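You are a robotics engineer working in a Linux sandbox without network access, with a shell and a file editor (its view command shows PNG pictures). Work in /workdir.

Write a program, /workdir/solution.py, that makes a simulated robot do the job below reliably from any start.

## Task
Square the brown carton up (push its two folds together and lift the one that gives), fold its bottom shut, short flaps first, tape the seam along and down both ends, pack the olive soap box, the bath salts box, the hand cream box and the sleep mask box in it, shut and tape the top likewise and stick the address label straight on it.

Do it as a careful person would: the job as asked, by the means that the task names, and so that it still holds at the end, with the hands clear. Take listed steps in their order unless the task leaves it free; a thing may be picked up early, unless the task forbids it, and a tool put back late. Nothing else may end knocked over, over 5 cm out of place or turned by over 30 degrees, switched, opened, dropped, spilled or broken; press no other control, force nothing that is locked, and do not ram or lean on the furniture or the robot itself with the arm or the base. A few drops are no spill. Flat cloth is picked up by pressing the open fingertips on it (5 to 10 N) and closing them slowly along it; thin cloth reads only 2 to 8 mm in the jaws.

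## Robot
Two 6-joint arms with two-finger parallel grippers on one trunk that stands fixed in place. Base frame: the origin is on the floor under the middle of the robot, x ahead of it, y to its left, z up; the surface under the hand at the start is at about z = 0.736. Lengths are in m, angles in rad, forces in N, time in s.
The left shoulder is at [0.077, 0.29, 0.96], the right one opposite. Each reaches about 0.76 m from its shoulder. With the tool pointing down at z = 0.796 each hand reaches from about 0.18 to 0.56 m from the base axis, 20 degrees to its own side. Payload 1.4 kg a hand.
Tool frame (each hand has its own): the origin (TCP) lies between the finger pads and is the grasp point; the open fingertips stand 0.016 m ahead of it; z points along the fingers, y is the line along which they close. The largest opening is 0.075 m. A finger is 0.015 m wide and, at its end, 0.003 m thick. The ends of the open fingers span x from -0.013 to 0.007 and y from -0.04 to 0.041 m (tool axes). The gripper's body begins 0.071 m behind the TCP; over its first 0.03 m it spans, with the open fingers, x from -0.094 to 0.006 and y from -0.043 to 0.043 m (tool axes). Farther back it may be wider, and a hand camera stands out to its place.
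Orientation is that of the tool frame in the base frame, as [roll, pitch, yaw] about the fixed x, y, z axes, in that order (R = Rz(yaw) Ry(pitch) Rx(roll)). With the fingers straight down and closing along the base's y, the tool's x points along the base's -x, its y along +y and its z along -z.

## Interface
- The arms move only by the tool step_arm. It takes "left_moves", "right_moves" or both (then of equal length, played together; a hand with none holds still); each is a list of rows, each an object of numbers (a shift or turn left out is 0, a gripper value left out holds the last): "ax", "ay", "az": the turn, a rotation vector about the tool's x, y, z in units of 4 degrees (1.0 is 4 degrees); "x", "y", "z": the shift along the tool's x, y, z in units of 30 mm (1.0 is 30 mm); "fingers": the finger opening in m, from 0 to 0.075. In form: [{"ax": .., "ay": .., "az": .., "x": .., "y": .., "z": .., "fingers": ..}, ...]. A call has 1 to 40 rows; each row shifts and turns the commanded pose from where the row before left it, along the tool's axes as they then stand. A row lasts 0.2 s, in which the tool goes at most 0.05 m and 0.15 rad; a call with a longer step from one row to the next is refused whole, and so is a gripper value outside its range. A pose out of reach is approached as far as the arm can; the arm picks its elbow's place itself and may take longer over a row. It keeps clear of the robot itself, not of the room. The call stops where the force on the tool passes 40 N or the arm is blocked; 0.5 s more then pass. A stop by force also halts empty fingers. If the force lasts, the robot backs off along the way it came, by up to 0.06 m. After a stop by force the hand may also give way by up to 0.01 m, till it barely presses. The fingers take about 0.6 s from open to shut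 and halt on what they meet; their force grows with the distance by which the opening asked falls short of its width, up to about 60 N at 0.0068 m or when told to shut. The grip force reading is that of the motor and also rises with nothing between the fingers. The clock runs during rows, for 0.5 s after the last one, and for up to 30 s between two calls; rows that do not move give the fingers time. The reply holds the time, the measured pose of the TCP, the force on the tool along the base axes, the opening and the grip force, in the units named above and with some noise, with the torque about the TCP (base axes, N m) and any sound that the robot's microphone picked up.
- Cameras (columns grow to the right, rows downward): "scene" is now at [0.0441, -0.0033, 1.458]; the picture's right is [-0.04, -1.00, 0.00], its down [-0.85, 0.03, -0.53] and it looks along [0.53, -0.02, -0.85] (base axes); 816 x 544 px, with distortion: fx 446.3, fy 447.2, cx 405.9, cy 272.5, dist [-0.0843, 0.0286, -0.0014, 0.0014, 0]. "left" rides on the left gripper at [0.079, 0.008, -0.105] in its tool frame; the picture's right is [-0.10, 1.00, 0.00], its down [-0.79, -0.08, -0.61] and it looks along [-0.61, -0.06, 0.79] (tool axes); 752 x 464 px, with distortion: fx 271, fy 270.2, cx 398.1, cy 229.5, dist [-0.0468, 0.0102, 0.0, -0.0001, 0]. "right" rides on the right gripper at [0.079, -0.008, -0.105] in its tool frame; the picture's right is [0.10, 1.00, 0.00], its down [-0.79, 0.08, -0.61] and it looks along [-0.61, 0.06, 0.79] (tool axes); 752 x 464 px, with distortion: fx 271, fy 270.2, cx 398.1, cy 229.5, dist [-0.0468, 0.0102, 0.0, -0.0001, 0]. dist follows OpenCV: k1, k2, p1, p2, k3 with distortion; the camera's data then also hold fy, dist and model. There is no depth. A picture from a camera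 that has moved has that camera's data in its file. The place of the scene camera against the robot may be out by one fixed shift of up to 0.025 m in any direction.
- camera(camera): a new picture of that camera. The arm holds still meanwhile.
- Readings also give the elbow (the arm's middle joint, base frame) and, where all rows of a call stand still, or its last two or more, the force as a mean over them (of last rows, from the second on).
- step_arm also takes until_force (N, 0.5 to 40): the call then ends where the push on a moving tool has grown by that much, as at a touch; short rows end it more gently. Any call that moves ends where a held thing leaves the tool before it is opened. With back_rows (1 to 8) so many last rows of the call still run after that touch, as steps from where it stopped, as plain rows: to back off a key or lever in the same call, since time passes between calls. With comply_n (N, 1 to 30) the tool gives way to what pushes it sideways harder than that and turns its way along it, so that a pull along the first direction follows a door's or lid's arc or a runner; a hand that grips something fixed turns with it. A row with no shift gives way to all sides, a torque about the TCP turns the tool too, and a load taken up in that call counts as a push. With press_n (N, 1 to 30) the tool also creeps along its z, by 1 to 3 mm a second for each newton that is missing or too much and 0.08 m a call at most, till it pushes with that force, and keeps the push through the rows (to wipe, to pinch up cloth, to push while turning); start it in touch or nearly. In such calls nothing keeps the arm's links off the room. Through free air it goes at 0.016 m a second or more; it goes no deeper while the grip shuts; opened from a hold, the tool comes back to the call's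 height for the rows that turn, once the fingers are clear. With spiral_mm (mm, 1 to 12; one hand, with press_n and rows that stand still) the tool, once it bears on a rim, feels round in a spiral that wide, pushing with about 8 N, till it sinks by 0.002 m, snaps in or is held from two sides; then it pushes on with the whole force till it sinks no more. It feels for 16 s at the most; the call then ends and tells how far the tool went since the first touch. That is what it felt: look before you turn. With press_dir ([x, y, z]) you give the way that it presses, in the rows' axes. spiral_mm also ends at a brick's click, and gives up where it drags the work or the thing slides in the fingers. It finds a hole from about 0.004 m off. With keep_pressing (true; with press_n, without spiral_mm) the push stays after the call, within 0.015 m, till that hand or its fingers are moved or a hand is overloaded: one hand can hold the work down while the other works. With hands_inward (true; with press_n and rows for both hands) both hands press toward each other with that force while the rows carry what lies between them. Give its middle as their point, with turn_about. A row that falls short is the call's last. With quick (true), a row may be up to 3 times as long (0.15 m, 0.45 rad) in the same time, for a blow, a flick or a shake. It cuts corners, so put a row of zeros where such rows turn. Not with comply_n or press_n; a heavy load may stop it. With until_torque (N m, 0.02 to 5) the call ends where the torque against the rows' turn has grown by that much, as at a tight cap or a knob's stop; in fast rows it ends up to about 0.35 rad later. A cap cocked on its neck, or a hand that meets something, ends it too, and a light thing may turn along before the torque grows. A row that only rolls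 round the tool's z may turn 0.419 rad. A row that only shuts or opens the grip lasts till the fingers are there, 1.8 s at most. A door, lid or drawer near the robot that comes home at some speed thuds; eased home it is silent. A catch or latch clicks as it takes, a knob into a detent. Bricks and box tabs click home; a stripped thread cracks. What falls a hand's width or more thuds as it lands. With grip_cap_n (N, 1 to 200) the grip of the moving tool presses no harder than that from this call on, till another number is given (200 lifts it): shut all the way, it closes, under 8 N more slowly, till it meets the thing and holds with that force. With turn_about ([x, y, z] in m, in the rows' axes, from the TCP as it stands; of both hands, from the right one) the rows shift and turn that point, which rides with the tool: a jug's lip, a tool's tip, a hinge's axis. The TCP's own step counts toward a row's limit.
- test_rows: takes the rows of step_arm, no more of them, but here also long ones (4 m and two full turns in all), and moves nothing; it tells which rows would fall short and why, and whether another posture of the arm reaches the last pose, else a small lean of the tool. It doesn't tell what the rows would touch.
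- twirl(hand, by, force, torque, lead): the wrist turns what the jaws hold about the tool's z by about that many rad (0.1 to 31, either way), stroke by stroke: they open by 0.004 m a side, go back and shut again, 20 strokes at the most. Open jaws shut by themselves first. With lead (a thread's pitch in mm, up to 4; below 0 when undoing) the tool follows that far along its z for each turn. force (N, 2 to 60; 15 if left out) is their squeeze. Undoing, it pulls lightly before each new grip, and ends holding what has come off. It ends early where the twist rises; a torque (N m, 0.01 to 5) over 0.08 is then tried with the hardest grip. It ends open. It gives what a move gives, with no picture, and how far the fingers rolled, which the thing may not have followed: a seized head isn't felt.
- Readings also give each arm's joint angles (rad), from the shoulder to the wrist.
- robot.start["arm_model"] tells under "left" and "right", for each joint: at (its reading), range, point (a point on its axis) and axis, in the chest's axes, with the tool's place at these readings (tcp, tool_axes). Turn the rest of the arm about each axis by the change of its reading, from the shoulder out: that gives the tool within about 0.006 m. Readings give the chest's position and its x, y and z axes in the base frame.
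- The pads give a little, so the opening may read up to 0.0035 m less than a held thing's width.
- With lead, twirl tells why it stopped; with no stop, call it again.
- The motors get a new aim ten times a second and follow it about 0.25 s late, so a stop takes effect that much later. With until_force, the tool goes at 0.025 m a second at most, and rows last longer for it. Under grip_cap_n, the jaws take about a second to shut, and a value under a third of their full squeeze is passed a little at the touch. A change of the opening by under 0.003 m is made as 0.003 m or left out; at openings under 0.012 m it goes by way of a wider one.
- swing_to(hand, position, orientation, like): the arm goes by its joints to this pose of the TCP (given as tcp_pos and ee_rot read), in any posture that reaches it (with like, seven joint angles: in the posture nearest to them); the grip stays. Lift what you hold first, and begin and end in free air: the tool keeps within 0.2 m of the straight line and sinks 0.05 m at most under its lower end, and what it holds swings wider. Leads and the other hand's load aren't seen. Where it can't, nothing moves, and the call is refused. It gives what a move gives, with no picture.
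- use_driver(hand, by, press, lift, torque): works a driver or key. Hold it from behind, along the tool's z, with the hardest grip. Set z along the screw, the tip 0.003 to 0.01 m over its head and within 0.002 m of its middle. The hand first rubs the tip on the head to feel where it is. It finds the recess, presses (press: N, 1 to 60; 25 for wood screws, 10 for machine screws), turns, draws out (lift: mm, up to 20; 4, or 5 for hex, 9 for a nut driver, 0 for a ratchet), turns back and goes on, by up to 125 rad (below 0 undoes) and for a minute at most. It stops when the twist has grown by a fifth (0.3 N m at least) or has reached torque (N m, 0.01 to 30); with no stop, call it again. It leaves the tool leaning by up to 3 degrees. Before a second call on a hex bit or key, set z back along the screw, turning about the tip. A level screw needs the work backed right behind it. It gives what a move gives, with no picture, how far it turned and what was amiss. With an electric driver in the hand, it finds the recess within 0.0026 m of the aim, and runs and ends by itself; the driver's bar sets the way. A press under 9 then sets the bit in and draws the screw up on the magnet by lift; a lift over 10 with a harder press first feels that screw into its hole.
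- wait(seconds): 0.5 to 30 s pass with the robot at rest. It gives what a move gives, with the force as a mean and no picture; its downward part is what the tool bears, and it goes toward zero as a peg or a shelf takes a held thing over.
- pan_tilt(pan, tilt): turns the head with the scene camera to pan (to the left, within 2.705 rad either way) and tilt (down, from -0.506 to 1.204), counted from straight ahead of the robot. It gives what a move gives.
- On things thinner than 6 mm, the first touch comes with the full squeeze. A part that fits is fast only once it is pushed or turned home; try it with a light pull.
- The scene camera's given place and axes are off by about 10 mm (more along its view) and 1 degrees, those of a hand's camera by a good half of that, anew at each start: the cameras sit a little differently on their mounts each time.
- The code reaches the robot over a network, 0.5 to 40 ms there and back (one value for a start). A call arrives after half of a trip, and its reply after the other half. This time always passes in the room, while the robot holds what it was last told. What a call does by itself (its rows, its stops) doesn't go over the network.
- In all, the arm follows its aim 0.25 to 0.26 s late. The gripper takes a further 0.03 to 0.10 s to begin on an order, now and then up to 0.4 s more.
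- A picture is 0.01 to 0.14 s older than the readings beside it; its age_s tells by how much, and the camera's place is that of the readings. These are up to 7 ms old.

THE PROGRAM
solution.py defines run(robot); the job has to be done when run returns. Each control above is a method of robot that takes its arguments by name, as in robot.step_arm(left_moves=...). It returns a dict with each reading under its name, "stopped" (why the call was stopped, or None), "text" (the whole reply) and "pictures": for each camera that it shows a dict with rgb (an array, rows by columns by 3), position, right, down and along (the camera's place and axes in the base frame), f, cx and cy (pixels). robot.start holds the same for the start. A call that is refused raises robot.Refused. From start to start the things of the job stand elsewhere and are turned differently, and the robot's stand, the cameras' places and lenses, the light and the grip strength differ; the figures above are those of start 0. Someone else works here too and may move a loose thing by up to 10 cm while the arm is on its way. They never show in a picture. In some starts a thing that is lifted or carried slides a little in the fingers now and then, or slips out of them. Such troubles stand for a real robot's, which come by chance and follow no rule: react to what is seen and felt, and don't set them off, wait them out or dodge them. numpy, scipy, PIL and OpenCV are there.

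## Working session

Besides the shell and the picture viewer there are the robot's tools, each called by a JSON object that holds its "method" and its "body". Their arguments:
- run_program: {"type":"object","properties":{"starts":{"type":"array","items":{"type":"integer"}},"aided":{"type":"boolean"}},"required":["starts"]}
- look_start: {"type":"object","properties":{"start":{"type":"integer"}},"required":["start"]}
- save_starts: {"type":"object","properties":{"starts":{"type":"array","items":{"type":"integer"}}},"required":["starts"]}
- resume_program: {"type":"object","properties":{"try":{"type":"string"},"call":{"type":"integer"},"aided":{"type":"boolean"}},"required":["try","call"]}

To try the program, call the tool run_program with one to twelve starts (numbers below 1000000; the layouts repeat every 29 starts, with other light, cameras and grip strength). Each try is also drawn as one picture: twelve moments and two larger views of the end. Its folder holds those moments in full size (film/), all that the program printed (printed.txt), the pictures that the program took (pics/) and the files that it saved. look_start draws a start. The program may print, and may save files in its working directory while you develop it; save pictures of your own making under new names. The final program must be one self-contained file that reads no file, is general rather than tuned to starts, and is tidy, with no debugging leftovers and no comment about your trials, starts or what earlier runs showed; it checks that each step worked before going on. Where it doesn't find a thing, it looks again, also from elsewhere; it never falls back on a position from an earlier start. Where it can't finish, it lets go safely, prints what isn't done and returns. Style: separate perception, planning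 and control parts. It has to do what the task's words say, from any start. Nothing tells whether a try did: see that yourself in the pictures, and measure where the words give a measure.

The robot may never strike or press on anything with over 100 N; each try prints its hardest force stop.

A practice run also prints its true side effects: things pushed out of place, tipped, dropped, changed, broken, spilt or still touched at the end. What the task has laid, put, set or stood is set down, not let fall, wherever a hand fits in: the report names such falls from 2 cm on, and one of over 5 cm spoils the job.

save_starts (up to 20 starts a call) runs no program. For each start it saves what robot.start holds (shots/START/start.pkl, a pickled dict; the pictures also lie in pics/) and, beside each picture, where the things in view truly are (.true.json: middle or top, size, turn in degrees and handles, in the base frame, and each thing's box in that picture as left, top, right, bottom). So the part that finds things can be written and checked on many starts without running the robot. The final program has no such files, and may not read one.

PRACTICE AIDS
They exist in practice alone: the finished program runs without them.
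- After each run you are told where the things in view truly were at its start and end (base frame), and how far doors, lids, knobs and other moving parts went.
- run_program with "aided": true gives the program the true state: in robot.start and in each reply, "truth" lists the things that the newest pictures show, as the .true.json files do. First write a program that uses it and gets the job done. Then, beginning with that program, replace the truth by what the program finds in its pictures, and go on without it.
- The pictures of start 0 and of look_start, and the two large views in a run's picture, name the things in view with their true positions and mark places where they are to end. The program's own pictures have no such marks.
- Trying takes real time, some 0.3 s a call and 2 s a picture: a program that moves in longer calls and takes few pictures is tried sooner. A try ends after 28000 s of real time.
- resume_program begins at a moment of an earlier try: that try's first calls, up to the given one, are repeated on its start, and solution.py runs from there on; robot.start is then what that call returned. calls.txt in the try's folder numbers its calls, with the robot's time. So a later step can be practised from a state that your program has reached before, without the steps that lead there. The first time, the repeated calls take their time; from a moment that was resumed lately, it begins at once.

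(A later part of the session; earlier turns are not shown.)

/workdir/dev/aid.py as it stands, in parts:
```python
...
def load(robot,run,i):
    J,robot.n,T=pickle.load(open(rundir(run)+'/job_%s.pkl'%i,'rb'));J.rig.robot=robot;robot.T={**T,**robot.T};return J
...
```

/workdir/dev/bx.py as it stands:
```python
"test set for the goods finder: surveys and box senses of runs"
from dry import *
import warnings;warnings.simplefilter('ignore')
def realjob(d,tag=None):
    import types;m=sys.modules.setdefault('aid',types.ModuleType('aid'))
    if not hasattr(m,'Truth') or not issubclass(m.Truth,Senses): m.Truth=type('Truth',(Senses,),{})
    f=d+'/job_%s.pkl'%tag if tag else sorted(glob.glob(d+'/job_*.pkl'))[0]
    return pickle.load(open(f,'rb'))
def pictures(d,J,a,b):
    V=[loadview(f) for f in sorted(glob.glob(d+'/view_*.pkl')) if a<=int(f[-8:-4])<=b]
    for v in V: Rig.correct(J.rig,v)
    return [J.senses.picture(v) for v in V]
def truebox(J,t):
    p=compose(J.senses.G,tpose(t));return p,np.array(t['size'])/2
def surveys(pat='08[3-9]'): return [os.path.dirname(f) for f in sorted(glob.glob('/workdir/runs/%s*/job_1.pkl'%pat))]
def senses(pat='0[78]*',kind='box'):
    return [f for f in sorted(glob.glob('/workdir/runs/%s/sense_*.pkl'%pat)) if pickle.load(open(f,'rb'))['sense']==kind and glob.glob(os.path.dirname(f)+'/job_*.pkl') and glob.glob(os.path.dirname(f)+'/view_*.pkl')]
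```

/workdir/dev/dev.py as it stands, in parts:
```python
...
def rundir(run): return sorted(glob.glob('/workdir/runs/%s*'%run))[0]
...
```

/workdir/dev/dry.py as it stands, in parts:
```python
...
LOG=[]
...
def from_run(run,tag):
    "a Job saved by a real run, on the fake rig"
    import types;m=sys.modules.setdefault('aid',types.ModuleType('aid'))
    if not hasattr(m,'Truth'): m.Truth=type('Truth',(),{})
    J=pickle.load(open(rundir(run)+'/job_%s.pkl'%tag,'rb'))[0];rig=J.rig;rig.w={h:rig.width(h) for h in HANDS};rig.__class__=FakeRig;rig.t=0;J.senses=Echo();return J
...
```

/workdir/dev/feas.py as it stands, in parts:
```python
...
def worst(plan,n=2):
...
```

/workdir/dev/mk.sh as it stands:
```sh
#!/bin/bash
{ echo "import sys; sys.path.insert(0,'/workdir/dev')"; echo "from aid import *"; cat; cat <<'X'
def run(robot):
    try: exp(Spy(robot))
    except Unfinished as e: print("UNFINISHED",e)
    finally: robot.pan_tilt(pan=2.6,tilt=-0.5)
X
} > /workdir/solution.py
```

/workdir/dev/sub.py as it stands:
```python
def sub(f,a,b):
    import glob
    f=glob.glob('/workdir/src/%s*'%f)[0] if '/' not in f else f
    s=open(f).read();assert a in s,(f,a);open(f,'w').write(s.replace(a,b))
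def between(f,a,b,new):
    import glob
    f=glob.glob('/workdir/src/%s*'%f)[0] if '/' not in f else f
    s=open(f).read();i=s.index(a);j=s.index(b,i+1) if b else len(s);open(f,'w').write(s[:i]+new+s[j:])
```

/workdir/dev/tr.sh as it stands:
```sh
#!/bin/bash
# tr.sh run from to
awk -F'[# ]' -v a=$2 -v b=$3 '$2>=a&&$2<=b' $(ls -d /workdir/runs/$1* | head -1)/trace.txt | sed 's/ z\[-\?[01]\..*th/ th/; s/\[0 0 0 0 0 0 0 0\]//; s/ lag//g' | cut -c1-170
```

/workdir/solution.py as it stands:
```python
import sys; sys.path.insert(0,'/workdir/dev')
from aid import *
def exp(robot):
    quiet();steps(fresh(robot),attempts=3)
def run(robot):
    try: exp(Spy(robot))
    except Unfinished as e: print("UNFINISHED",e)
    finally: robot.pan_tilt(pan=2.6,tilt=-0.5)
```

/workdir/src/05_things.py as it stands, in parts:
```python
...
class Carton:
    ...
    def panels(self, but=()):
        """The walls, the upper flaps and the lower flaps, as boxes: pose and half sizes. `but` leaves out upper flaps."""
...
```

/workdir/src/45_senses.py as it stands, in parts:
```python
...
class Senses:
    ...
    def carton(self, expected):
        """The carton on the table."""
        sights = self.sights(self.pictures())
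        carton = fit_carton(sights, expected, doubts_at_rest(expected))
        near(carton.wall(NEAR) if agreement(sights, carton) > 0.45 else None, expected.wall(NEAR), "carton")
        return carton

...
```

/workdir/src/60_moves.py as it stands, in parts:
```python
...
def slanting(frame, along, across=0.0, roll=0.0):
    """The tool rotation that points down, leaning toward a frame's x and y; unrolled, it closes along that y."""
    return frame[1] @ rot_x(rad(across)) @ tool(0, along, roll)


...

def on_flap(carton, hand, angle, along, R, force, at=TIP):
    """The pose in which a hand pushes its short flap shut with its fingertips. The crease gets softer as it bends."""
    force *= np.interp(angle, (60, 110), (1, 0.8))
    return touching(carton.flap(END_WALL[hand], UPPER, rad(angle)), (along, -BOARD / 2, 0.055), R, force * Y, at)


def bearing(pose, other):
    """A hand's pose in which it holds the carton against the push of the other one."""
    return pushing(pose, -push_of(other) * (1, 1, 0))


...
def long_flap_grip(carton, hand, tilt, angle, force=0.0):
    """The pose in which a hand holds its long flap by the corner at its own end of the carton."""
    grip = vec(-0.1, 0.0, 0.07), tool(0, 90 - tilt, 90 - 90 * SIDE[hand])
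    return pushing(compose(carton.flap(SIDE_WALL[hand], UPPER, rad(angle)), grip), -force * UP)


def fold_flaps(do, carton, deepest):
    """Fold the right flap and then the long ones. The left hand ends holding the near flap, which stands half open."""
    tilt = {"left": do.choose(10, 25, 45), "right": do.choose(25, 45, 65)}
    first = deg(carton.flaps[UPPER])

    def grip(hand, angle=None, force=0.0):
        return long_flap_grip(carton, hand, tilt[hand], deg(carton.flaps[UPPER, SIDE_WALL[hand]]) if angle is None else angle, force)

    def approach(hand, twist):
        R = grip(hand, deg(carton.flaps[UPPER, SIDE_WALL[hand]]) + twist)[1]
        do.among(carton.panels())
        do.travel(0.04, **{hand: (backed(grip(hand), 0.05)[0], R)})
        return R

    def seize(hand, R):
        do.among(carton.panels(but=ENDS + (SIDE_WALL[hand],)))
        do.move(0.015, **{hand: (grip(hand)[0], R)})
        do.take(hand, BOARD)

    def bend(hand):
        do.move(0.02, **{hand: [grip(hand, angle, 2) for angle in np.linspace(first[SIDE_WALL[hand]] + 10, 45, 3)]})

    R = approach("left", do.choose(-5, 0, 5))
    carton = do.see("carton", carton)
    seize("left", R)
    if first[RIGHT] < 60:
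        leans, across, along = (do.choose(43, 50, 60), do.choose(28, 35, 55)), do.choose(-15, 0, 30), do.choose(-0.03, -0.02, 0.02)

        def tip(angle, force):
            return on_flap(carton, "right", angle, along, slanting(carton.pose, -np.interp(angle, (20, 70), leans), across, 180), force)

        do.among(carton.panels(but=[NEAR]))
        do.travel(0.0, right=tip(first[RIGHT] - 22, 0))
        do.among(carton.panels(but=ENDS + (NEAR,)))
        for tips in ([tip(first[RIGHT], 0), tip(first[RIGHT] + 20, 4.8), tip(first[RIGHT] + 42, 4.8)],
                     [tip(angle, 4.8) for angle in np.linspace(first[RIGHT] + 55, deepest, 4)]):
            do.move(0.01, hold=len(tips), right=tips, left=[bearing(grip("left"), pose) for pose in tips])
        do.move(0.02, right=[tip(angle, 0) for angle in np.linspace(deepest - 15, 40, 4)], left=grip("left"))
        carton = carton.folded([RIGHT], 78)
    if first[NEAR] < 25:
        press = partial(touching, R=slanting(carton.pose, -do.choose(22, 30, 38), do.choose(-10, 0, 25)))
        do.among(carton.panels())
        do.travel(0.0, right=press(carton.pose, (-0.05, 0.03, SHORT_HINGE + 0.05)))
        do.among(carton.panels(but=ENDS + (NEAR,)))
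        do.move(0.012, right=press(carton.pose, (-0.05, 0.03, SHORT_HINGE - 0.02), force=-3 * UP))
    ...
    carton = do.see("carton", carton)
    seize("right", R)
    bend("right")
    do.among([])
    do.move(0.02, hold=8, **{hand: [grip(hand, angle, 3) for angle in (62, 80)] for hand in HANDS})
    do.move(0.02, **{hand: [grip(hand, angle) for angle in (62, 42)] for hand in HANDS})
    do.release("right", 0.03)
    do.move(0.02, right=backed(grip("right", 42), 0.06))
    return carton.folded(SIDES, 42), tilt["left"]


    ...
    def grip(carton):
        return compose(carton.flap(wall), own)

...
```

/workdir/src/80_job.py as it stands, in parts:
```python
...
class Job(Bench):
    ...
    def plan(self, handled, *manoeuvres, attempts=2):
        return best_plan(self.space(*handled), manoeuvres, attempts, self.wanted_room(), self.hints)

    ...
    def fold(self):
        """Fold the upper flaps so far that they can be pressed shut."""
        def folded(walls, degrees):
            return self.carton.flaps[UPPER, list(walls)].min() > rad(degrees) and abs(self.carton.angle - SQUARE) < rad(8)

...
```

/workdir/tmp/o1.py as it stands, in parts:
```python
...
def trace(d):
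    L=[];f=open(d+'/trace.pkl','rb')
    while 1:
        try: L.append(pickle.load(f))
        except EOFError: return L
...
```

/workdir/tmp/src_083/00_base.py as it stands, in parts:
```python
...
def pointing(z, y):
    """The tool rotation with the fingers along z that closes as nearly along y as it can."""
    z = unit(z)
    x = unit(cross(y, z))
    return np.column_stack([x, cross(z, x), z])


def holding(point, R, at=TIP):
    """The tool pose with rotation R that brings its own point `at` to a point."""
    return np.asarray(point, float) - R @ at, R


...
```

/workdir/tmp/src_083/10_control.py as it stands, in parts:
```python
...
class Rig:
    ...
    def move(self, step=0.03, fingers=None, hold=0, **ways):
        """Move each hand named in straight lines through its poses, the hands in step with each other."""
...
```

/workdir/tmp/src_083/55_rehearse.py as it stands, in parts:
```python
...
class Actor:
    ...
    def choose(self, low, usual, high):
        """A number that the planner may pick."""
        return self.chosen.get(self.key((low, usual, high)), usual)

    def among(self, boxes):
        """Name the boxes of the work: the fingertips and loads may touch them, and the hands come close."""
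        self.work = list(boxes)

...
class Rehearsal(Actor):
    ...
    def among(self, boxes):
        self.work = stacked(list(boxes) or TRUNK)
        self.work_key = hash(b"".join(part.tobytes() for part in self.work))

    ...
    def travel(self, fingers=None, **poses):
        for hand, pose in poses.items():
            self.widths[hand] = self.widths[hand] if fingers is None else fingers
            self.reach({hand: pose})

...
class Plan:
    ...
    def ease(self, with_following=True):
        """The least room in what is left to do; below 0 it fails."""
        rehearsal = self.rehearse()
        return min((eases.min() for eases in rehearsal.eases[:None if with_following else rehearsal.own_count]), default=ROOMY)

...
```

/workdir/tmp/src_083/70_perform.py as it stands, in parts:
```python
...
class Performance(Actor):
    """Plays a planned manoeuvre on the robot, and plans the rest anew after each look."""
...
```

```bash
cd /workdir && cat tmp/c1.py; python3 tmp/c1.py 084_start37 173 175; grep -h "fold_flaps:304" runs/084_start3*/trace.txt | sed 's/ z\[-\?[01]\..*th/ th/; s/ lag//g' | cut -c1-170; grep -n "FINGER_BALLS" -A6 src/00_base.py | head -40
```

```text
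import sys;sys.path.insert(0,'/workdir/dev');sys.path.insert(0,'/workdir/tmp')
from bx import *
from o1 import trace
"c1.py run from to: nearest hand balls to the true carton's panels"
d=rundir(sys.argv[1]);J=realjob(d)[0];N='Nw Rw Fw Lw N R F L n r f l'.split()
for t in trace(d):
    if int(sys.argv[2])<=t['n']<=int(sys.argv[3]):
        c=true_carton(t['T']);c=c.at(compose(J.senses.G,c.pose));c=c if c.pose[1][2,2]>-.3 else c.inverted();o=[]
        for h in HANDS:
            ce,r=J.rig.arm[h].balls(J.rig.arm[h].joints(t['pose'][h]),t['w'][h]);g=box_gaps(stacked(c.panels()),ce)-r
            o.append(h[0]+' z%s '%np.round(c.pose[1].T@t['pose'][h][1][:,2],2)+' '.join('%s:%d/%.0f'%(N[k],g[k].argmin(),g[k].min()*1000) for k in range(12) if g[k].min()<.008))
        print(t['n'],*o)
173 l z[ 0.96 -0.02 -0.28] N:0/-4 r z[-0.77  0.   -0.64] 
174 l z[ 0.96 -0.02 -0.28] N:0/-4 r z[-0.6   0.04 -0.8 ] R:6/-1
175 l z[ 0.95 -0.03 -0.3 ] N:0/-4 r z[-0.52  0.14 -0.84] Rw:0/-0 R:6/-7
#174 fold_flaps:304 l[0 1 -1] P[0 -3 0] w2.6 r[5 -17 -4] P[-1 6 -1] w0.0 C[464 -96 873] y-90 th93 [1 24 -2 72 0 1 0 0]
#175 fold_flaps:304 l[3 3 -1] P[-1 2 0] w2.6 r[1 0 0] P[0 -3 -1] w0.0 C[467 -101 873] y-90 th88 [1 144 -2 72 -1 1 1 0]
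#195 fold_flaps:304 l[1 -3 2] P[-1 -2 1] w2.5 r[3 -5 0] P[0 5 -4] w0.0 C[376 -198 871] y-99 th93 [1 33 -2 72 0 1 0 -1]
#196 fold_flaps:304 l[4 -1 2] P[0 3 0] w2.5 r[-1 -3 -3] P[-1 -2 -2] w0.0 C[376 -204 871] y-99 th88 [0 143 -2 72 0 1 0 0]
#604 fold_flaps:304 l[1 -1 6] P[0 -3 0] w2.5 r[2 -2 -2] P[0 3 -2] w0.0 C[379 -242 791] y-99 th90 [90 90 90 0 -2 40 1 72]
#605 fold_flaps:304 l[2 -1 6] P[0 2 -1] w2.5 r[1 2 -1] P[0 -3 -2] w0.0 C[379 -242 791] y-99 th90 [90 90 90 0 -2 127 0 72]
#249 fold_flaps:304 l[0 0 1] P[0 -4 0] w2.6 r[3 -6 0] P[0 5 -4] w0.0 C[388 -132 874] y-94 th93 [1 34 -1 71 1 0 0 0]
#250 fold_flaps:304 l[2 1 0] P[0 2 0] w2.6 r[-1 -2 -2] P[0 -2 -3] w0.0 C[389 -138 874] y-93 th88 [1 144 -1 71 0 0 1 0]
#206 fold_flaps:304 l[1 -3 4] P[0 -3 0] w2.4 r[2 -3 -1] P[0 4 -3] w0.0 C[402 -117 874] y-92 th93 [1 36 -1 71 1 0 0 0]
#207 fold_flaps:304 l[4 -1 3] P[0 2 -1] w2.4 r[0 -4 -2] P[0 -2 -3] w0.0 C[403 -123 874] y-92 th88 [0 144 -1 71 0 0 0 0]
#174 fold_flaps:304 l[1 0 2] P[-1 -4 0] w2.6 r[0 -23 -12] P[1 8 -4] w0.0 C[407 -163 873] y-101 th93 [2 12 -2 69 1 1 0 0]
#175 fold_flaps:304 l[12 7 -1] P[-1 -1 -1] w2.6 r[14 -27 28] P[6 8 -26] w0.0 C[421 -156 872] y-98 th92 [2 16 -2 69 -6 1 0 0]
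#214 fold_flaps:304 l[3 0 1] P[-1 -4 -1] w2.5 r[4 -20 -8] P[0 8 -4] w0.0 C[430 -124 872] y-95 th93 [1 18 -2 68 -1 1 0 0]
#215 fold_flaps:304 l[9 7 0] P[0 -2 -1] w2.6 r[12 -24 31] P[5 8 -24] w0.0 C[438 -117 872] y-94 th92 [1 15 -2 68 -5 1 0 0]
#254 fold_flaps:304 l[0 0 3] P[0 -3 0] w2.6 r[10 -25 -6] P[0 8 -5] w0.0 C[438 -101 872] y-91 th93 [2 17 -2 68 -1 1 0 0]
#255 fold_flaps:304 l[6 6 2] P[0 -1 -1] w2.5 r[12 -28 30] P[4 8 -21] w0.0 C[445 -95 872] y-90 th93 [1 16 -2 68 -3 1 0 0]
179:FINGER_BALLS = np.array([(0.001, 0.001, 0.012, 0.004), (-0.004, 0.003, 0.002, 0.005)]
180-                        + [(x, 0.006, -0.012, 0.0065) for x in (-0.002, -0.018)]
181-                        + [(x, 0.01, -0.03, 0.0105) for x in (-0.006, -0.023, -0.04)]
182-                        + [(x, 0.018, -0.057, 0.0165) for x in (-0.011, -0.042, -0.073)])
183-HAND_BALLS = np.array([(x, y, -0.086, 0.017) for x in (-0.079, -0.056, -0.032, -0.009) for y in (-0.029, 0.0, 0.029)]
184-                      + [(x, 0.0, -0.123, 0.01) for x in (0.0, 0.02, 0.04, 0.06)] + [(0.089, 0.0, -0.121, 0.02)]
185-                      + [(-0.044, 0.0, z, 0.031) for z in (-0.115, -0.14, -0.166)])
--
196:    finger = FINGER_BALLS + (0.0, width / 2, 0.0, 0.0)
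197-    return np.vstack([finger, finger * (1, -1, 1, 1), HAND_BALLS])
198-
199-
200-class Arm:
201-    """The links of one arm, with its shoulder shifted from the nominal place."""
202-
```

```bash
cd /workdir && cat > tmp/e.py <<'E'
import sys;sys.path.insert(0,'dev')
from sub import *
sub('60','leans, across, along = (do.choose(43, 50, 60), do.choose(28, 35, 55))','leans, across, along = (do.choose(45, 52, 60), do.choose(28, 35, 55))')
sub('60','np.interp(angle, (20, 70), leans)','np.interp(angle, (42, 85), leans)')
sub('60','''        do.among(carton.panels(but=[NEAR]))
        do.travel(0.0, right=tip(first[RIGHT] - 22, 0))
''','''        aside = grip("left", -5)
        do.move(0.01, left=aside)
        do.among(carton.panels(but=[NEAR]))
        do.travel(0.0, right=tip(first[RIGHT] - 22, 0))
''')
sub('60','left=[bearing(grip("left"), pose) for pose in tips])','left=[bearing(aside, pose) for pose in tips])')
E
python3 tmp/e.py; dev/mk.sh <<'E'
def exp(robot):
    J=load(robot,'084_start37','c162');J.fold()
E
```

```text
(no output)
```

{"method": "resume_program", "body": {"try": "084_start37", "call": 162, "aided": true}}

```text
start 37: the program ran to its end; ended at 407 s after 41 calls; force stops 0; side effects: none; picture: runs/085_start37/film.png
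truly, at the start (base frame, m): brown carton middle [0.426, -0.206, 0.742], turned -73.0 degrees; olive soap box middle [0.433, 0.027, 0.755], turned 14.0 degrees; brown carton inside top [0.383, -0.219, 0.824], turned -73.0 degrees; bath salts box middle [0.295, -0.012, 0.76], turned -39.0 degrees; hand cream box middle [0.298, 0.099, 0.755], turned 53.0 degrees; sleep mask box middle [0.481, 0.177, 0.753], turned -131.0 degrees; address label middle [0.584, 0.041, 0.816], turned -110.0 degrees; brown carton left bottom flap middle [0.334, -0.202, 0.749], turned to 0.0 degrees (shut 90.0, open 0.0); brown carton front bottom flap middle [0.339, -0.232, 0.742], turned to 0.0 degrees (shut 90.0, open 0.0); brown carton left wall middle [0.417, -0.177, 0.749], turned to 2.0 degrees (shut 90.0, open 0.0); brown carton left top flap middle [0.501, -0.152, 0.749], turned to 0.0 degrees (shut 90.0, open 0.0); brown carton front top flap middle [0.513, -0.179, 0.742], turned to 0.0 degrees (shut 90.0, open 0.0); brown carton back bottom flap middle [0.385, -0.385, 0.752], turned to 0.0 degrees (shut 90.0, open 0.0); twine spool middle [0.392, 0.285, 0.781], turned -88.0 degrees; brown carton back wall middle [0.472, -0.359, 0.752], turned to 178.0 degrees (shut 90.0, open 0.0); brown carton back top flap middle [0.56, -0.332, 0.752], turned to 0.0 degrees (shut 90.0, open 0.0)
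truly, at the end (base frame, m): brown carton middle [0.369, -0.234, 0.872], turned -55.0 degrees; olive soap box middle [0.433, 0.027, 0.755], turned 14.0 degrees; bath salts box middle [0.295, -0.012, 0.76], turned -39.0 degrees; hand cream box middle [0.298, 0.099, 0.755], turned 53.0 degrees; sleep mask box middle [0.481, 0.177, 0.753], turned -131.0 degrees; address label middle [0.584, 0.041, 0.816], turned -110.0 degrees; red tape gun middle [0.41, -0.595, 0.769], turned 31.0 degrees; brown carton front bottom flap middle [0.389, -0.22, 0.954], turned to 38.6 degrees (shut 90.0, open 0.0); brown carton right bottom flap middle [0.477, -0.246, 0.921], turned to 86.8 degrees (shut 90.0, open 0.0); brown carton right wall middle [0.5, -0.279, 0.872], turned to 89.6 degrees (shut 90.0, open 0.0); brown carton front top flap middle [0.369, -0.234, 0.781], turned to 1.2 degrees (shut 90.0, open 0.0); brown carton right top flap middle [0.5, -0.279, 0.784], turned to 0.6 degrees (shut 90.0, open 0.0); brown carton back bottom flap middle [0.481, -0.157, 0.953], turned to 42.5 degrees (shut 90.0, open 0.0); brown carton left bottom flap middle [0.395, -0.13, 0.921], turned to 86.5 degrees (shut 90.0, open 0.0); note pad middle [0.412, -0.785, 0.746], turned -96.0 degrees; brown carton back wall middle [0.503, -0.141, 0.872], turned to 90.4 degrees (shut 90.0, open 0.0)
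truly, parts that move: brown carton left bottom flap turns from 90 (shut) to 0 (open) degrees: 0 at the start, -39.2 to 128.3 on the way, 86.5 at the end; brown carton front bottom flap turns from 90 (shut) to 0 (open) degrees: 0 at the start, -4.9 to 74.9 on the way, 38.6 at the end; brown carton left wall turns from 90 (shut) to 0 (open) degrees: 2 at the start, 2 to 132.5 on the way, 89.6 at the end; brown carton left top flap turns from 90 (shut) to 0 (open) degrees: 0 at the start, -0.4 to 0 on the way, -0.4 at the end; brown carton front top flap turns from 90 (shut) to 0 (open) degrees: 0 at the start, 0 to 1.9 on the way, 1.2 at the end; brown carton back bottom flap turns from 90 (shut) to 0 (open) degrees: 0 at the start, -3.1 to 82 on the way, 42.5 at the end; brown carton back wall turns from 90 (shut) to 0 (open) degrees: 178 at the start, 47.5 to 178 on the way, 90.4 at the end; brown carton back top flap turns from 90 (shut) to 0 (open) degrees: 0 at the start, 0 to 0.9 on the way, 0.8 at the end
> #162 fold (0.44 -0.19 -54)
```

```bash
cd /workdir && dev/tr.sh 085_start37 169 178; echo; dev/tr.sh 084_start33 196 212; grep -n "" runs/084_start33/log.txt | cut -c1-160 | sed -n 1,60p; dev/tr.sh 084_start35 92 106; python3 - <<'E'
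import sys;sys.path.insert(0,'/workdir/dev');sys.path.insert(0,'/workdir/tmp')
from bx import *
from o1 import trace
for t in trace(rundir('084_start35')):
    if t['n']==103: print(t['text'][:700])
E
```

```text
#169 seize:285 l[-1 -1 0] P[0 0 0] w2.6 C[402 -172 872] y-100 th88 [3 0 -1 69 1 0 0 0]
#170 fold_flaps:300 l[-5 1 0] P[0 0 0] w2.5 C[396 -174 875] y-101 th87 [-2 0 -1 69 1 0 0 0]
#171 fold_flaps:302 r[-4 2 -3] P[0 -1 2] w0.0 C[396 -173 874] y-101 th87 [-2 0 -1 69 0 1 0 0]
#172 fold_flaps:302 r[4 -2 4] P[0 1 -1] w0.0 C[396 -173 874] y-101 th87 [-2 0 -1 69 0 1 0 0]
#173 fold_flaps:302 r[1 0 0] P[0 1 -1] w0.0 C[396 -173 874] y-101 th87 [-2 0 -1 69 0 1 0 0]
#174 fold_flaps:306 l[-4 1 0] P[-1 -3 0] w2.6 r[5 -13 -5] P[1 7 -5] w0.0 C[400 -162 872] y-100 th94 [-4 24 -3 68 1 1 0 0]
#175 fold_flaps:306 l[-2 3 0] P[0 2 0] w2.6 r[8 8 7] P[-1 -4 -5] w0.0 C[398 -172 872] y-101 th87 [-5 130 -1 68 2 1 0 0]
#176 fold_flaps:307 l[-4 -1 0] P[0 2 0] w2.5 r[-1 0 0] P[1 1 -1] w0.0 C[397 -174 872] y-101 th89 [3 69 -1 68 2 1 0 0]
#177 fold_flaps:312 r[1 -1 0] P[0 1 -1] w0.0 C[397 -174 872] y-101 th89 [3 69 -1 68 0 0 0 0]
#178 fold_flaps:312 r[1 0 0] P[1 1 -1] w0.0 C[397 -174 872] y-101 th89 [3 69 -1 68 0 0 0 0]

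#196 fold_flaps:304 l[4 -1 2] P[0 3 0] w2.5 r[-1 -3 -3] P[-1 -2 -2] w0.0 C[376 -204 871] y-99 th88 [0 143 -2 72 0 1 0 0]
#197 fold_flaps:305 l[0 -3 2] P[0 2 1] w2.5 r[-2 0 -2] P[0 0 1] w0.0 C[374 -205 871] y-99 th88 [0 76 -2 72 0 1 0 0]
#198 fold_flaps:310 r[1 -1 -2] P[0 0 0] w0.0 C[374 -205 871] y-99 th88 [1 76 -2 72 0 0 1 -1]
#199 fold_flaps:310 r[-1 -1 -2] P[0 0 1] w0.0 C[374 -205 871] y-99 th88 [1 76 -2 72 0 0 1 -1]
#200 fold_flaps:310 r[1 1 0] P[0 0 1] w0.0 C[374 -205 871] y-99 th88 [1 76 -2 72 0 0 1 -1]
#201 fold_flaps:312 r[1 0 1] P[0 0 -2] w0.0 C[374 -205 871] y-99 th88 [1 99 -2 110 0 0 1 -1]
#202 bend:288 l[3 -3 4] P[-1 2 -2] w2.5 C[375 -206 871] y-99 th88 [41 99 -2 110 0 0 0 -1]
#203 fold_flaps:314 r[1 0 3] P[0 1 0] w0.0 C[375 -206 871] y-99 th88 [41 84 -2 88 0 0 0 -1]
#204 approach:279 r[0 2 -1] P[-1 -1 0] w40.0 C[375 -206 871] y-99 th88 [41 84 -2 88 0 0 0 -1]
#205 approach:279 r[0 -1 -2] P[-1 -1 1] w40.0 C[375 -206 871] y-99 th88 [41 84 -2 88 0 0 0 -1]
#206 approach:279 r[0 -1 -2] P[0 -1 1] w40.0 C[375 -206 871] y-99 th88 [41 84 -2 88 0 0 0 -1]
#209 carton d[4 2 -1] r[0 0 -1] th90 up[41 83 0 88] lo[0 0 0 0] ERR d[-1 2 -1] r[0 1 -2] th2 up[1 -1 1 0] lo[0 0 0 1] ag0.76
#210 perform:155 l[0 0 0] P[0 0 0] w2.5 r[0 0 0] P[0 0 0] w40.0 C[375 -206 871] y-99 th88 [41 84 -2 88 0 0 0 -1]
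#211 perform:155 l[-3 2 1] P[1 -1 0] w27.5 C[377 -206 870] y-99 th88 [28 81 -2 88 0 0 0 -1]
#212 back_off:709 l[-1 1 -4] P[0 1 1] w27.5 C[384 -196 870] y-105 th88 [22 78 -1 88 0 1 0 -1]
1:== step 1 at call 54 t 102 cpu 17
2:> #54 move_box (0.38 0.21 -47) 
3:> #76 open_up (0.47 -0.25 -88) 
4:> #106 stand_up (0.37 -0.21 -91) 
5:== step 2 at call 147 t 268 cpu 46
6:> #147 move_gun (0.46 -0.58 39) 
7:> #163 tuck (0.37 -0.20 -98) 
8:> #185 fold (0.43 -0.17 -53) 
9:Trouble with shutting and taping the bottom: the work has moved out of reach.
10:> #237 shift_open (0.39 -0.19 -95) 
11:> #252 fold (0.45 -0.22 -55) 
12:#258 carton d[0 2 0] r[0 0 -1] th90 up[18 87 2 86] lo[0 0 0 0] ERR d[-1 3 -2] r[0 0 -1] th1 up[-2 9 2 -1] lo[0 0 0 -1] ag0.91
13:> #286 tape (0.44 -0.23 -57) 
14:  #315 heard: rip
15:  #319 heard: rip
16:  #320 heard: rip
17:  #324 heard: rip, rip
18:  #325 heard: rip, rip
19:  #326 heard: rip
20:  #328 heard: rip
21:  #332 heard: rip
22:  #333 heard: rip
23:  #334 heard: rip
24:  #335 heard: snap
25:tape shares [1.0, 1.0, 1.0]
26:== step 3 at call 350 t 582 cpu 90
27:> #350 lay_down (0.38 -0.19 -94) 
28:> #370 set_upright (0.38 -0.25 -99) 
29:== step 4 at call 389 t 664 cpu 103
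30:> #389 pack (-0.05 0.05 0) 
31:== step 5 at call 413 t 702 cpu 105
32:> #413 pack (0.04 0.05 180) 
33:== step 6 at call 438 t 746 cpu 107
34:> #438 move_box (0.39 -0.02 -17) 
35:#443 box d[-73 -10 -1] r[0 0 -2] FAILED
36:Trouble with packing the hand cream box: the hand cream box is not where it was.
37:> #474 move_box (0.38 -0.02 -4) 
38:> #497 pack (-0.05 -0.02 0) 
39:== step 7 at call 523 t 875 cpu 130
40:> #523 move_box (0.38 -0.02 -4) 
41:> #545 pack (0.05 -0.02 180) 
42:== step 8 at call 571 t 952 cpu 136
43:> #571 tuck (0.38 -0.24 -97) 
44:> #593 fold (0.42 -0.16 -55) 
45:> #633 tape (0.41 -0.17 -57) 
46:  #660 heard: rip
47:  #661 heard: snap, rip
48:  #665 heard: rip
49:  #666 heard: rip
50:  #671 heard: rip, rip
51:  #672 heard: rip, rip
52:  #673 heard: rip
53:  #675 heard: rip
54:  #677 heard: rip
55:  #679 heard: rip
56:  #681 heard: rip, snap, rip
57:  #682 heard: snap
58:tape shares [1.0, 1.0, 1.0]
59:== step 9 at call 698 t 1160 cpu 151
60:> #698 shift_shut (0.46 -0.21 -81) 
#92 open_up:114 l[-1 -1 0] P[0 -9 -3] w11.4 r[2 7 1] P[-1 9 -3] w23.5 C[418 -149 749] y-85 th2 
#93 lift:95 l[-1 0 0] P[0 -9 -2] w11.2 r[-1 6 0] P[0 9 2] w23.6 C[416 -149 753] y-86 th2 
#94 lift:95 l[-1 0 0] P[0 -9 -2] w11.2 r[-1 5 1] P[0 9 1] w23.6 C[417 -149 759] y-86 th2 
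#95 lift:95 l[-1 -1 0] P[1 -21 -3] w10.4 r[-1 7 2] P[-1 21 0] w24.5 C[416 -149 762] y-86 th2 
#96 lift:95 l[-1 -1 0] P[1 -21 -3] w10.4 r[-2 4 1] P[-1 21 -1] w24.7 C[416 -148 769] y-86 th2 
#97 lift:95 l[0 -1 0] P[0 -9 -2] w10.5 r[5 -5 0] P[-1 10 -1] w23.8 C[420 -147 785] y-85 th2 
#98 lift:95 l[0 -1 0] P[0 -9 -2] w11.1 r[0 4 -1] P[0 9 2] w23.6 C[417 -150 760] y-86 th2 
#99 lift:95 l[-1 -2 0] P[1 -27 -3] w9.9 r[-3 7 -3] P[-2 24 1] w25.2 C[416 -150 759] y-86 th2 
#100 lift:95 l[0 -2 0] P[1 -27 -3] w9.9 r[-2 5 -1] P[-2 25 -2] w25.0 C[416 -149 768] y-86 th2 
#101 lift:95 l[1 -1 0] P[0 -9 -2] w10.7 r[5 -6 -1] P[-1 10 -1] w23.8 C[420 -147 785] y-85 th2 
#102 lift:95 l[0 -2 0] P[0 -9 -2] w11.1 r[1 4 0] P[-1 9 2] w23.6 C[418 -150 761] y-86 th2 
#103 lift:95 l[-1 4 -3] P[1 -33 -3] w12.1 r[0 -9 -9] P[-4 25 1] w23.0 C[416 -155 749] y-87 th2 
#106 perform:155 l[0 0 0] P[0 0 0] w12.1 r[0 0 0] P[0 0 0] w23.0 C[416 -155 749] y-87 th2 
t: 194.4
left_tcp_pos: [0.4038, 0.053, 0.7529]
left_ee_rot: [-2.667, 0.099, 3.126]
left_ft_force: [-0.1, 1.9, 2.4]
left_moment: [0.1, 0.01, -0.01]
left_grip_width: 0.0121
left_grip_force: 0.9
left_joint angles: [0.429, 0.78, 0.0, 1.782, 0.288, 1.18, 0.449]
left_elbow: [0.2469, 0.214, 1.1479]
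right_tcp_pos: [0.4278, -0.3365, 0.78]
right_ee_rot: [2.808, -0.044, -3.079]
right_ft_force: [1.6, -0.2, -0.4]
right_moment: [-0.05, -0.03, 0.05]
right_grip_width: 0.023
right_grip_force: 0.1
right_joint angles: [-0.204, 0.862, 0.0, 1.459, 0.953, 1.26, -0.281]
right_elbow: [0.276, -0.3452, 1.1322]
left joints allow a turn about the tool's z of: [2.618, -1.571]
right joints allow a turn about the tool's z
```

```bash
cd /workdir && cat > tmp/e.py <<'E'
import sys;sys.path.insert(0,'dev')
from sub import *
sub('60','def on_flap(carton, hand, angle, along, R, force, at=TIP):','def on_flap(carton, hand, angle, along, R, force, at=TIP, radius=0.055):')
sub('60','(along, -BOARD / 2, 0.055), R, force * Y, at)','(along, -BOARD / 2, radius), R, force * Y, at)')
sub('60','''            return on_flap(carton, "right", angle, along, slanting(carton.pose, -np.interp(angle, (42, 85), leans), across, 180), force)
''','''            """The tips aim farther out where they would slide toward the hinge."""
            R = slanting(carton.pose, -np.interp(angle, (30, 80), leans), across, 180)
            return on_flap(carton, "right", angle, along, R, force, radius=np.interp(angle, (0, 45, 100), (0.058, 0.069, 0.056)))
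''')
sub('60','do.choose(45, 52, 60), do.choose(28, 35, 55)','do.choose(43, 50, 60), do.choose(28, 35, 55)')
sub('60','''        aside = grip("left", -5)
        do.move(0.01, left=aside)
''','')
sub('60','left=[bearing(aside, pose) for pose in tips])','left=[bearing(grip("left", -3), pose) for pose in tips])')
E
python3 tmp/e.py
cat > tmp/d33.py <<'E'
import sys;sys.path.insert(0,'/workdir/dev')
from dry import *
import dry,glob
dry.VERB=True
J=from_run('084_start33','c185')
seen=[pickle.load(open(rundir('084_start33')+'/sense_%04d.pkl'%n,'rb'))['got'] for n in sorted(int(f[-8:-4]) for f in glob.glob(rundir('084_start33')+'/sense_*')) if 185<n<=209]
class S:
    def carton(s,e): return seen.pop(0) if seen else e
J.senses=S()
_see=Performance.see
def see(s,*a):
    try: return _see(s,*a)
    finally: print('after see',round(s.plan.ease()*1000,1),round(s.plan.ease(False)*1000,1),worst(s.plan))
Performance.see=see
try: J.fold()
except Unfinished as e: print(e)
print('\n'.join(LOG))
E
python3 tmp/d33.py
```

```text
after see -3.1 -3.1 -3 fold_flaps:323 l.reach
after see -30.0 -30.0 -30 fold_flaps:323 l.reach
the work has moved out of reach
fold(0.43 -0.17 -53) 4 fold_flaps:323 l.J5 [3s]
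```

{"method": "resume_program", "body": {"try": "084_start37", "call": 162, "aided": true}}

```text
start 37: the program ran to its end; ended at 402 s after 41 calls; force stops 0; side effects: none; picture: runs/086_start37/film.png
truly, at the start (base frame, m): brown carton middle [0.426, -0.206, 0.742], turned -73.0 degrees; olive soap box middle [0.433, 0.027, 0.755], turned 14.0 degrees; brown carton inside top [0.383, -0.219, 0.824], turned -73.0 degrees; bath salts box middle [0.295, -0.012, 0.76], turned -39.0 degrees; hand cream box middle [0.298, 0.099, 0.755], turned 53.0 degrees; sleep mask box middle [0.481, 0.177, 0.753], turned -131.0 degrees; address label middle [0.584, 0.041, 0.816], turned -110.0 degrees; brown carton left bottom flap middle [0.334, -0.202, 0.749], turned to 0.0 degrees (shut 90.0, open 0.0); brown carton front bottom flap middle [0.339, -0.232, 0.742], turned to 0.0 degrees (shut 90.0, open 0.0); brown carton left wall middle [0.417, -0.177, 0.749], turned to 2.0 degrees (shut 90.0, open 0.0); brown carton left top flap middle [0.501, -0.152, 0.749], turned to 0.0 degrees (shut 90.0, open 0.0); brown carton front top flap middle [0.513, -0.179, 0.742], turned to 0.0 degrees (shut 90.0, open 0.0); brown carton back bottom flap middle [0.385, -0.385, 0.752], turned to 0.0 degrees (shut 90.0, open 0.0); twine spool middle [0.392, 0.285, 0.781], turned -88.0 degrees; brown carton back wall middle [0.472, -0.359, 0.752], turned to 178.0 degrees (shut 90.0, open 0.0); brown carton back top flap middle [0.56, -0.332, 0.752], turned to 0.0 degrees (shut 90.0, open 0.0)
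truly, at the end (base frame, m): brown carton middle [0.371, -0.227, 0.872], turned -54.0 degrees; olive soap box middle [0.433, 0.027, 0.755], turned 14.0 degrees; bath salts box middle [0.295, -0.012, 0.76], turned -39.0 degrees; hand cream box middle [0.298, 0.099, 0.755], turned 53.0 degrees; sleep mask box middle [0.481, 0.177, 0.753], turned -131.0 degrees; address label middle [0.584, 0.041, 0.816], turned -110.0 degrees; red tape gun middle [0.41, -0.595, 0.769], turned 31.0 degrees; brown carton front bottom flap middle [0.391, -0.212, 0.954], turned to 39.1 degrees (shut 90.0, open 0.0); brown carton right bottom flap middle [0.481, -0.238, 0.92], turned to 87.9 degrees (shut 90.0, open 0.0); brown carton right wall middle [0.504, -0.272, 0.872], turned to 88.5 degrees (shut 90.0, open 0.0); brown carton front top flap middle [0.371, -0.227, 0.781], turned to 1.0 degrees (shut 90.0, open 0.0); brown carton right top flap middle [0.503, -0.271, 0.784], turned to 0.6 degrees (shut 90.0, open 0.0); brown carton back bottom flap middle [0.483, -0.151, 0.952], turned to 42.7 degrees (shut 90.0, open 0.0); brown carton left bottom flap middle [0.396, -0.124, 0.92], turned to 87.8 degrees (shut 90.0, open 0.0); note pad middle [0.412, -0.785, 0.746], turned -96.0 degrees; brown carton back wall middle [0.506, -0.135, 0.872], turned to 91.5 degrees (shut 90.0, open 0.0)
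truly, parts that move: brown carton left bottom flap turns from 90 (shut) to 0 (open) degrees: 0 at the start, 0 to 108.1 on the way, 87.8 at the end; brown carton front bottom flap turns from 90 (shut) to 0 (open) degrees: 0 at the start, -3.7 to 75 on the way, 39.1 at the end; brown carton left wall turns from 90 (shut) to 0 (open) degrees: 2 at the start, 2 to 93 on the way, 88.5 at the end; brown carton left top flap turns from 90 (shut) to 0 (open) degrees: 0 at the start, -0.4 to 0 on the way, -0.4 at the end; brown carton front top flap turns from 90 (shut) to 0 (open) degrees: 0 at the start, 0 to 1.9 on the way, 1 at the end; brown carton back bottom flap turns from 90 (shut) to 0 (open) degrees: 0 at the start, -1.7 to 82 on the way, 42.7 at the end; brown carton back wall turns from 90 (shut) to 0 (open) degrees: 178 at the start, 87 to 178 on the way, 91.5 at the end; brown carton back top flap turns from 90 (shut) to 0 (open) degrees: 0 at the start, 0 to 1.7 on the way, 0.8 at the end
> #162 fold (0.45 -0.19 -54)
```

```bash
cd /workdir && dev/tr.sh 086_start37 171 176; sed -n 314,326p src/60_moves.py; grep -n "def margins" -B22 -A22 src/00_base.py
```

```text
#171 fold_flaps:302 r[-5 2 -2] P[0 -1 1] w0.0 C[403 -172 872] y-101 th88 [2 0 -1 69 0 1 0 0]
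#172 fold_flaps:302 r[6 -3 3] P[0 0 -1] w0.0 C[403 -172 872] y-101 th88 [2 0 -1 69 0 1 0 0]
#173 fold_flaps:302 r[-3 1 2] P[1 1 -1] w0.0 C[403 -172 872] y-101 th88 [2 0 -1 69 0 1 0 0]
#174 fold_flaps:306 l[-4 0 3] P[-1 -3 0] w2.6 r[1 -6 -4] P[0 4 -3] w0.0 C[401 -162 872] y-100 th93 [-3 34 -2 69 1 1 0 0]
#175 fold_flaps:306 l[-2 1 3] P[0 3 0] w2.6 r[7 7 8] P[-1 -4 -5] w0.0 C[398 -173 872] y-101 th87 [-4 130 -2 68 2 1 0 0]
#176 fold_flaps:307 l[-4 -1 3] P[0 1 0] w2.5 r[-2 0 1] P[1 1 -1] w0.0 C[397 -174 872] y-101 th88 [2 69 -2 69 0 1 0 0]
        do.move(0.012, right=press(carton.pose, (-0.05, 0.03, SHORT_HINGE - 0.02), force=-3 * UP))
        bend("left")
        do.move(0.02, right=press(carton.pose, (-0.02, 0.035, SHORT_HINGE + 0.1)))
    carton = carton.folded([NEAR], 45)
    R = approach("right", do.choose(0, 15, 25))
    carton = do.see("carton", carton)
    seize("right", R)
    bend("right")
    do.among([])
    do.move(0.02, hold=8, **{hand: [grip(hand, angle, 3) for angle in (62, 80)] for hand in HANDS})
    do.move(0.02, **{hand: [grip(hand, angle) for angle in (62, 42)] for hand in HANDS})
    do.release("right", 0.03)
    do.move(0.02, right=backed(grip("right", 42), 0.06))
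271-
272-
273-class TrueArm(Arm):
274-    """An arm as it really is: its joints are off from their readings and give under its weight."""
275-
276-    def __init__(self, hand, shift=(0.0, 0.0, 0.0), offset=(0.0,) * 6):
277-        super().__init__(hand, shift)
278-        self.offset = np.array(offset)
279-
280-    def from_reading(self, q):
281-        return q + self.offset + FLEX * self.gravity_torques(q)
282-
283-    def to_reading(self, q):
284-        return q - self.offset - FLEX * self.gravity_torques(q)
285-
286-    def strain(self, q, load, force):
287-        """How far the commands must lie beyond these joint angles to carry a load and push with a force."""
288-        torques = self.jacobian(q, load.point).T @ force
289-        if load.weight:
290-            torques += load.weight * self.jacobian(q, load.centre)[2]
291-        return torques * (1 / STIFFNESS + GIVE)
292-
293:    def margins(self, q, short):
294-        """How far each joint is from its limits and the arm from being stretched, in rad; below 0 is beyond."""
295-        return np.append(np.minimum(q - self.offset - JOINT_MIN, JOINT_MAX - q + self.offset), -10.0 * (short + 0.004))
296-
297-    def slack(self, pose):
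298-        return self.margins(*self.inverse(pose)).min()
299-
300-
301-def tool(yaw=0.0, pitch=0.0, roll=0.0):
302-    """Tool rotation from degrees: pitch 0 points down and 90 level, toward the heading yaw."""
303-    return rot_z(rad(yaw)) @ rot_y(-rad(pitch)) @ DOWN @ rot_z(rad(roll))
304-
305-
306-def pointing(z, y):
307-    """The tool rotation with the fingers along z that closes as nearly along y as it can."""
308-    z = unit(z)
309-    x = unit(cross(y, z))
310-    return np.column_stack([x, cross(z, x), z])
311-
312-
313-def holding(point, R, at=TIP):
314-    """The tool pose with rotation R that brings its own point `at` to a point."""
315-    return np.asarray(point, float) - R @ at, R
```

```bash
cd /workdir && sed -n 160,178p src/00_base.py; sed -n 200,270p src/00_base.py
```

```text
# The robot's model
# ======================================================================================

HANDS = ("left", "right")
SIDE = {"left": 1, "right": -1}
OTHER = {"left": "right", "right": "left"}
DOWN = np.diag([-1.0, 1.0, -1.0])
OPEN = 0.075
TIP = vec(0.0, 0.0, 0.016)                    # end of the fingers, tool frame
JOINT_MIN = vec(-2.58, -1.535, 0.035, -1.535, 0.035, -2.059)
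JOINT_MAX = vec(2.58, 2.059, 3.054, 1.535, 3.106, 2.059)
UPPER_ARM, FOREARM, WRIST_LINK = 0.264, vec(0.245, 0.0, 0.06), 0.074
WRIST_TO_TCP = vec(0.044, 0.0, 0.1663)
STIFFNESS = vec(80.0, 80.0, 80.0, 10.0, 10.0, 10.0)   # of the motors, N m per rad
FLEX = vec(1.2, 1.2, 1.2, 9.0, 8.0, 8.0) * 1e-3   # sag that the motors miss, rad per N m of the arm's weight
GIVE = 0.5 * FLEX                                 # the same for loads on the tool


# Balls (x, y, z, radius) that cover one finger, from its inner face outward, and the rest of the hand.
class Arm:
    """The links of one arm, with its shoulder shifted from the nominal place."""

    def __init__(self, hand, shift=(0.0, 0.0, 0.0)):
        self.side = SIDE[hand]
        self.shoulder = vec(0.06, 0.3 * self.side, 0.96) + shift

    def chain(self, q):
        """Tool pose, and a point and the axis of each joint."""
        s = self.side
        R1 = rot_z(-s * q[0])
        p2 = self.shoulder + 0.02 * R1[:, 0]
        p3 = p2 + R1 @ vec(np.sin(q[1]), 0, np.cos(q[1])) * UPPER_ARM
        p4 = p3 + R1 @ rot_y(q[1] + q[2] - np.pi / 2) @ FOREARM
        R4 = R1 @ rot_y(q[1] + q[2] + q[3] - np.pi)
        p5 = p4 - WRIST_LINK * R4[:, 2]
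        R5 = R4 @ rot_x(s * (q[4] - np.pi / 2))
        R = R5 @ rot_z(s * q[5]) @ DOWN
        points = np.array([self.shoulder, p2, p3, p4, p5, p5])
        axes = np.array([-s * UP, R1[:, 1], R1[:, 1], R1[:, 1], s * R4[:, 0], s * R5[:, 2]])
        return (p5 + R @ WRIST_TO_TCP, R), points, axes

    def forward(self, q):
        return self.chain(q)[0]

    def inverse(self, pose):
        """Joint angles for a tool pose, and by how far the arm is too short (it is stretched then)."""
        s = self.side
        w = pose[0] - pose[1] @ WRIST_TO_TCP - self.shoulder
        yaw = heading(w)
        R = rot_z(-yaw) @ pose[1]
        pitch = np.arctan2(R[0, 2], R[2, 2])
        r = np.hypot(w[0], w[1]) - 0.02 - WRIST_LINK * np.sin(pitch)
        z = w[2] - WRIST_LINK * np.cos(pitch)
        fore, d = norm(FOREARM), max(np.hypot(r, z), 1e-6)
        c = (d * d + UPPER_ARM ** 2 - fore ** 2) / (2 * d * UPPER_ARM)
        q2 = np.arctan2(r, z) - np.arccos(min(max(c, -1), 1))
        q3 = np.arctan2(r - UPPER_ARM * np.sin(q2), z - UPPER_ARM * np.cos(q2)) + np.arctan2(FOREARM[2], FOREARM[0]) - q2
        M = rot_y(pitch - np.pi).T @ R @ DOWN
        q = vec(-s * yaw, q2, q3 % (2 * np.pi), wrap(pitch - q2 - q3),
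                np.pi / 2 + s * np.arctan2(-M[1, 2], M[2, 2]), s * np.arctan2(-M[0, 1], M[0, 0]))
        return q, d - UPPER_ARM - fore

    def joints(self, pose):
        return self.inverse(pose)[0]

    def jacobian(self, q, at):
        """How a point of the tool moves with each joint, 3 by 6."""
        pose, points, axes = self.chain(q)
        return cross(axes.T, (place(pose, at) - points).T)

    def balls(self, q, width, load=Load()):
        """Centres and radii of balls that cover the load, the fingers, the hand and the arm, in that order."""
        pose, points, axes = self.chain(q)
        p2, p3, p4, p5 = points[1:5]
        hand, wrist = np.vstack([load.balls, hand_balls(width)]), self.side * axes[4]
        forearm = (p3, rot_z(-self.side * q[0]) @ rot_y(q[1] + q[2] - np.pi / 2))
        centres = [place(pose, hand[:, :3]), p5 + 0.055 * wrist, p5 + 0.025 * wrist, (p4 + p5) / 2 + 0.03 * wrist,
                   place(forearm, FOREARM_BALLS[:, :3]), p3 + np.outer((0.2, 0.4, 0.6, 0.8), p2 - p3)]
        return np.vstack(centres), np.r_[hand[:, 3], 0.037, 0.033, 0.033, FOREARM_BALLS[:, 3], [0.042] * 4]

    def gravity_torques(self, q):
        (_, R), points, axes = self.chain(q)
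        p2, p3, p4, p5 = points[1:5]
        centres = np.array([p2, (p2 + p3) / 2, (p3 + p4) / 2, 0.3 * p4 + 0.7 * p5, p5 + 0.03 * R[:, 2], p5 + 0.085 * R[:, 2]])
        weights = 9.81 * vec(0.0, 1.24, 0.85, 0.46, 0.35, 0.51)
        arms = np.cumsum((weights[:, None] * centres)[::-1], 0)[::-1] - np.cumsum(weights[::-1])[::-1, None] * points
        return arms[:, 0] * axes[:, 1] - arms[:, 1] * axes[:, 0]


NOMINAL = {hand: Arm(hand) for hand in HANDS}
```

```bash
cd /workdir && cat > tmp/e.py <<'E'
import sys;sys.path.insert(0,'dev')
from sub import *
sub('00','''        """How far each joint is from its limits and the arm from being stretched, in rad; below 0 is beyond."""
        return np.append(np.minimum(q - self.offset - JOINT_MIN, JOINT_MAX - q + self.offset), -10.0 * (short + 0.004))''',
'''        """How far each joint is from its limits and the arm from being stretched, in rad; below 0 is beyond."""
        return np.append(np.minimum(q - self.offset - JOINT_MIN, JOINT_MAX - q + self.offset) - SHUNNED, -10.0 * (short + 0.004))''')
sub('00','UPPER_ARM, FOREARM, WRIST_LINK =','SHUNNED = vec(0.0, 0.0, 0.0, 0.0, 0.08, 0.0)    # the ends of the fifth joint\'s range, where the fourth and the sixth line up\nUPPER_ARM, FOREARM, WRIST_LINK =')
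between('00','def pointing(z, y):','def holding(','')
sub('60','''    carton = do.see("carton", carton)
    seize("right", R)
''','''    held["left"], carton = carton, do.see("carton", carton)
    seize("right", R)
''')
sub('60','''    first = deg(carton.flaps[UPPER])

    def grip(hand, angle=None, force=0.0):
        return long_flap_grip(carton, hand,''','''    first, held = deg(carton.flaps[UPPER]), {}     # a hand that holds the carton goes by how it was seen before the grip

    def grip(hand, angle=None, force=0.0):
        return long_flap_grip(held.get(hand, carton), hand,''')
sub('60','return carton.folded(SIDES, 42), tilt["left"]','return held["left"].folded(SIDES, 42), tilt["left"]')
E
python3 tmp/e.py; grep -n "pointing" dev/*.py src/*.py | head -3; python3 tmp/d33.py; (timeout 3000 python3 -u dev/dry.py "range(29)" > tmp/dry_all.txt 2>&1 &) ; sleep 570; cat tmp/dry_all.txt | cut -c1-130
```

```text
after see 4.8 4.8 5 fold_flaps:302 r.J6
after see 7.2 7.2 7 fold_flaps:323 l.J5
fold(0.42 -0.18 -55) 6 fold_flaps:302 r.J6 [5s]
0 ok sim 844 cpu 59 move_gun*2 move_box*3
1 ok sim 890 cpu 78 move_gun*2 shift_open*1 move_box*4
2 ok sim 930 cpu 102 move_gun*2 shift_shut*1 move_box*4
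    set_upright(0.47 -0.16 -94) 0 try_packing:607 fit, 3 roll_over:478 r.J4 [15s]
3 ok sim 956 cpu 113 move_gun*2 shift_shut*1 move_box*6
    open_up(0.40 -0.34 -98) -2 lift_and_shear:149 l.self [5s]
    stand_up(0.39 -0.12 -83) -2 lift_and_shear:149 l.self [0s]
5 ok sim 904 cpu 74 move_gun*2 move_box*4
4 ok sim 909 cpu 106 move_gun*2 shift_open*1 shift_shut*1 move_box*3
    stand_up(0.38 -0.22 -101) 1 tuck:253 l.reach, 2 fold_flaps:323 l.J5 [20s]
6 ok sim 908 cpu 79 move_gun*2 shift_flat*1 move_box*4
    tuck(0.39 -0.23 -99) 1 tuck:253 l.reach, 3 tuck:252 l.reach [14s]
7 ok sim 884 cpu 82 move_gun*2 shift_flat*1 move_box*3
8 ok sim 915 cpu 102 move_gun*2 shift_open*1 move_box*5
9 ok sim 1046 cpu 111 move_gun*2 shift_flat*1 shift_open*1 shift_shut*1 move_box*6
10 ok sim 940 cpu 112 move_gun*2 shift_flat*1 shift_shut*1 move_box*4
    stand_up(0.44 -0.15 -94) -0 fold_flaps:323 l.J5 [0s]
11 ok sim 940 cpu 102 move_gun*2 shift_open*1 move_box*4
    stand_up(0.45 -0.07 -78) -3 fold_flaps:323 l.J5, 2 fold_flaps:324 l.J5 [17s]
    take_label -3 lay_label:686 r.J4, -1 lay_label:687 arms [1s]
    lay_label -2 lay_label:686 r.J4, -2 lay_label:687 arms [1s]
```

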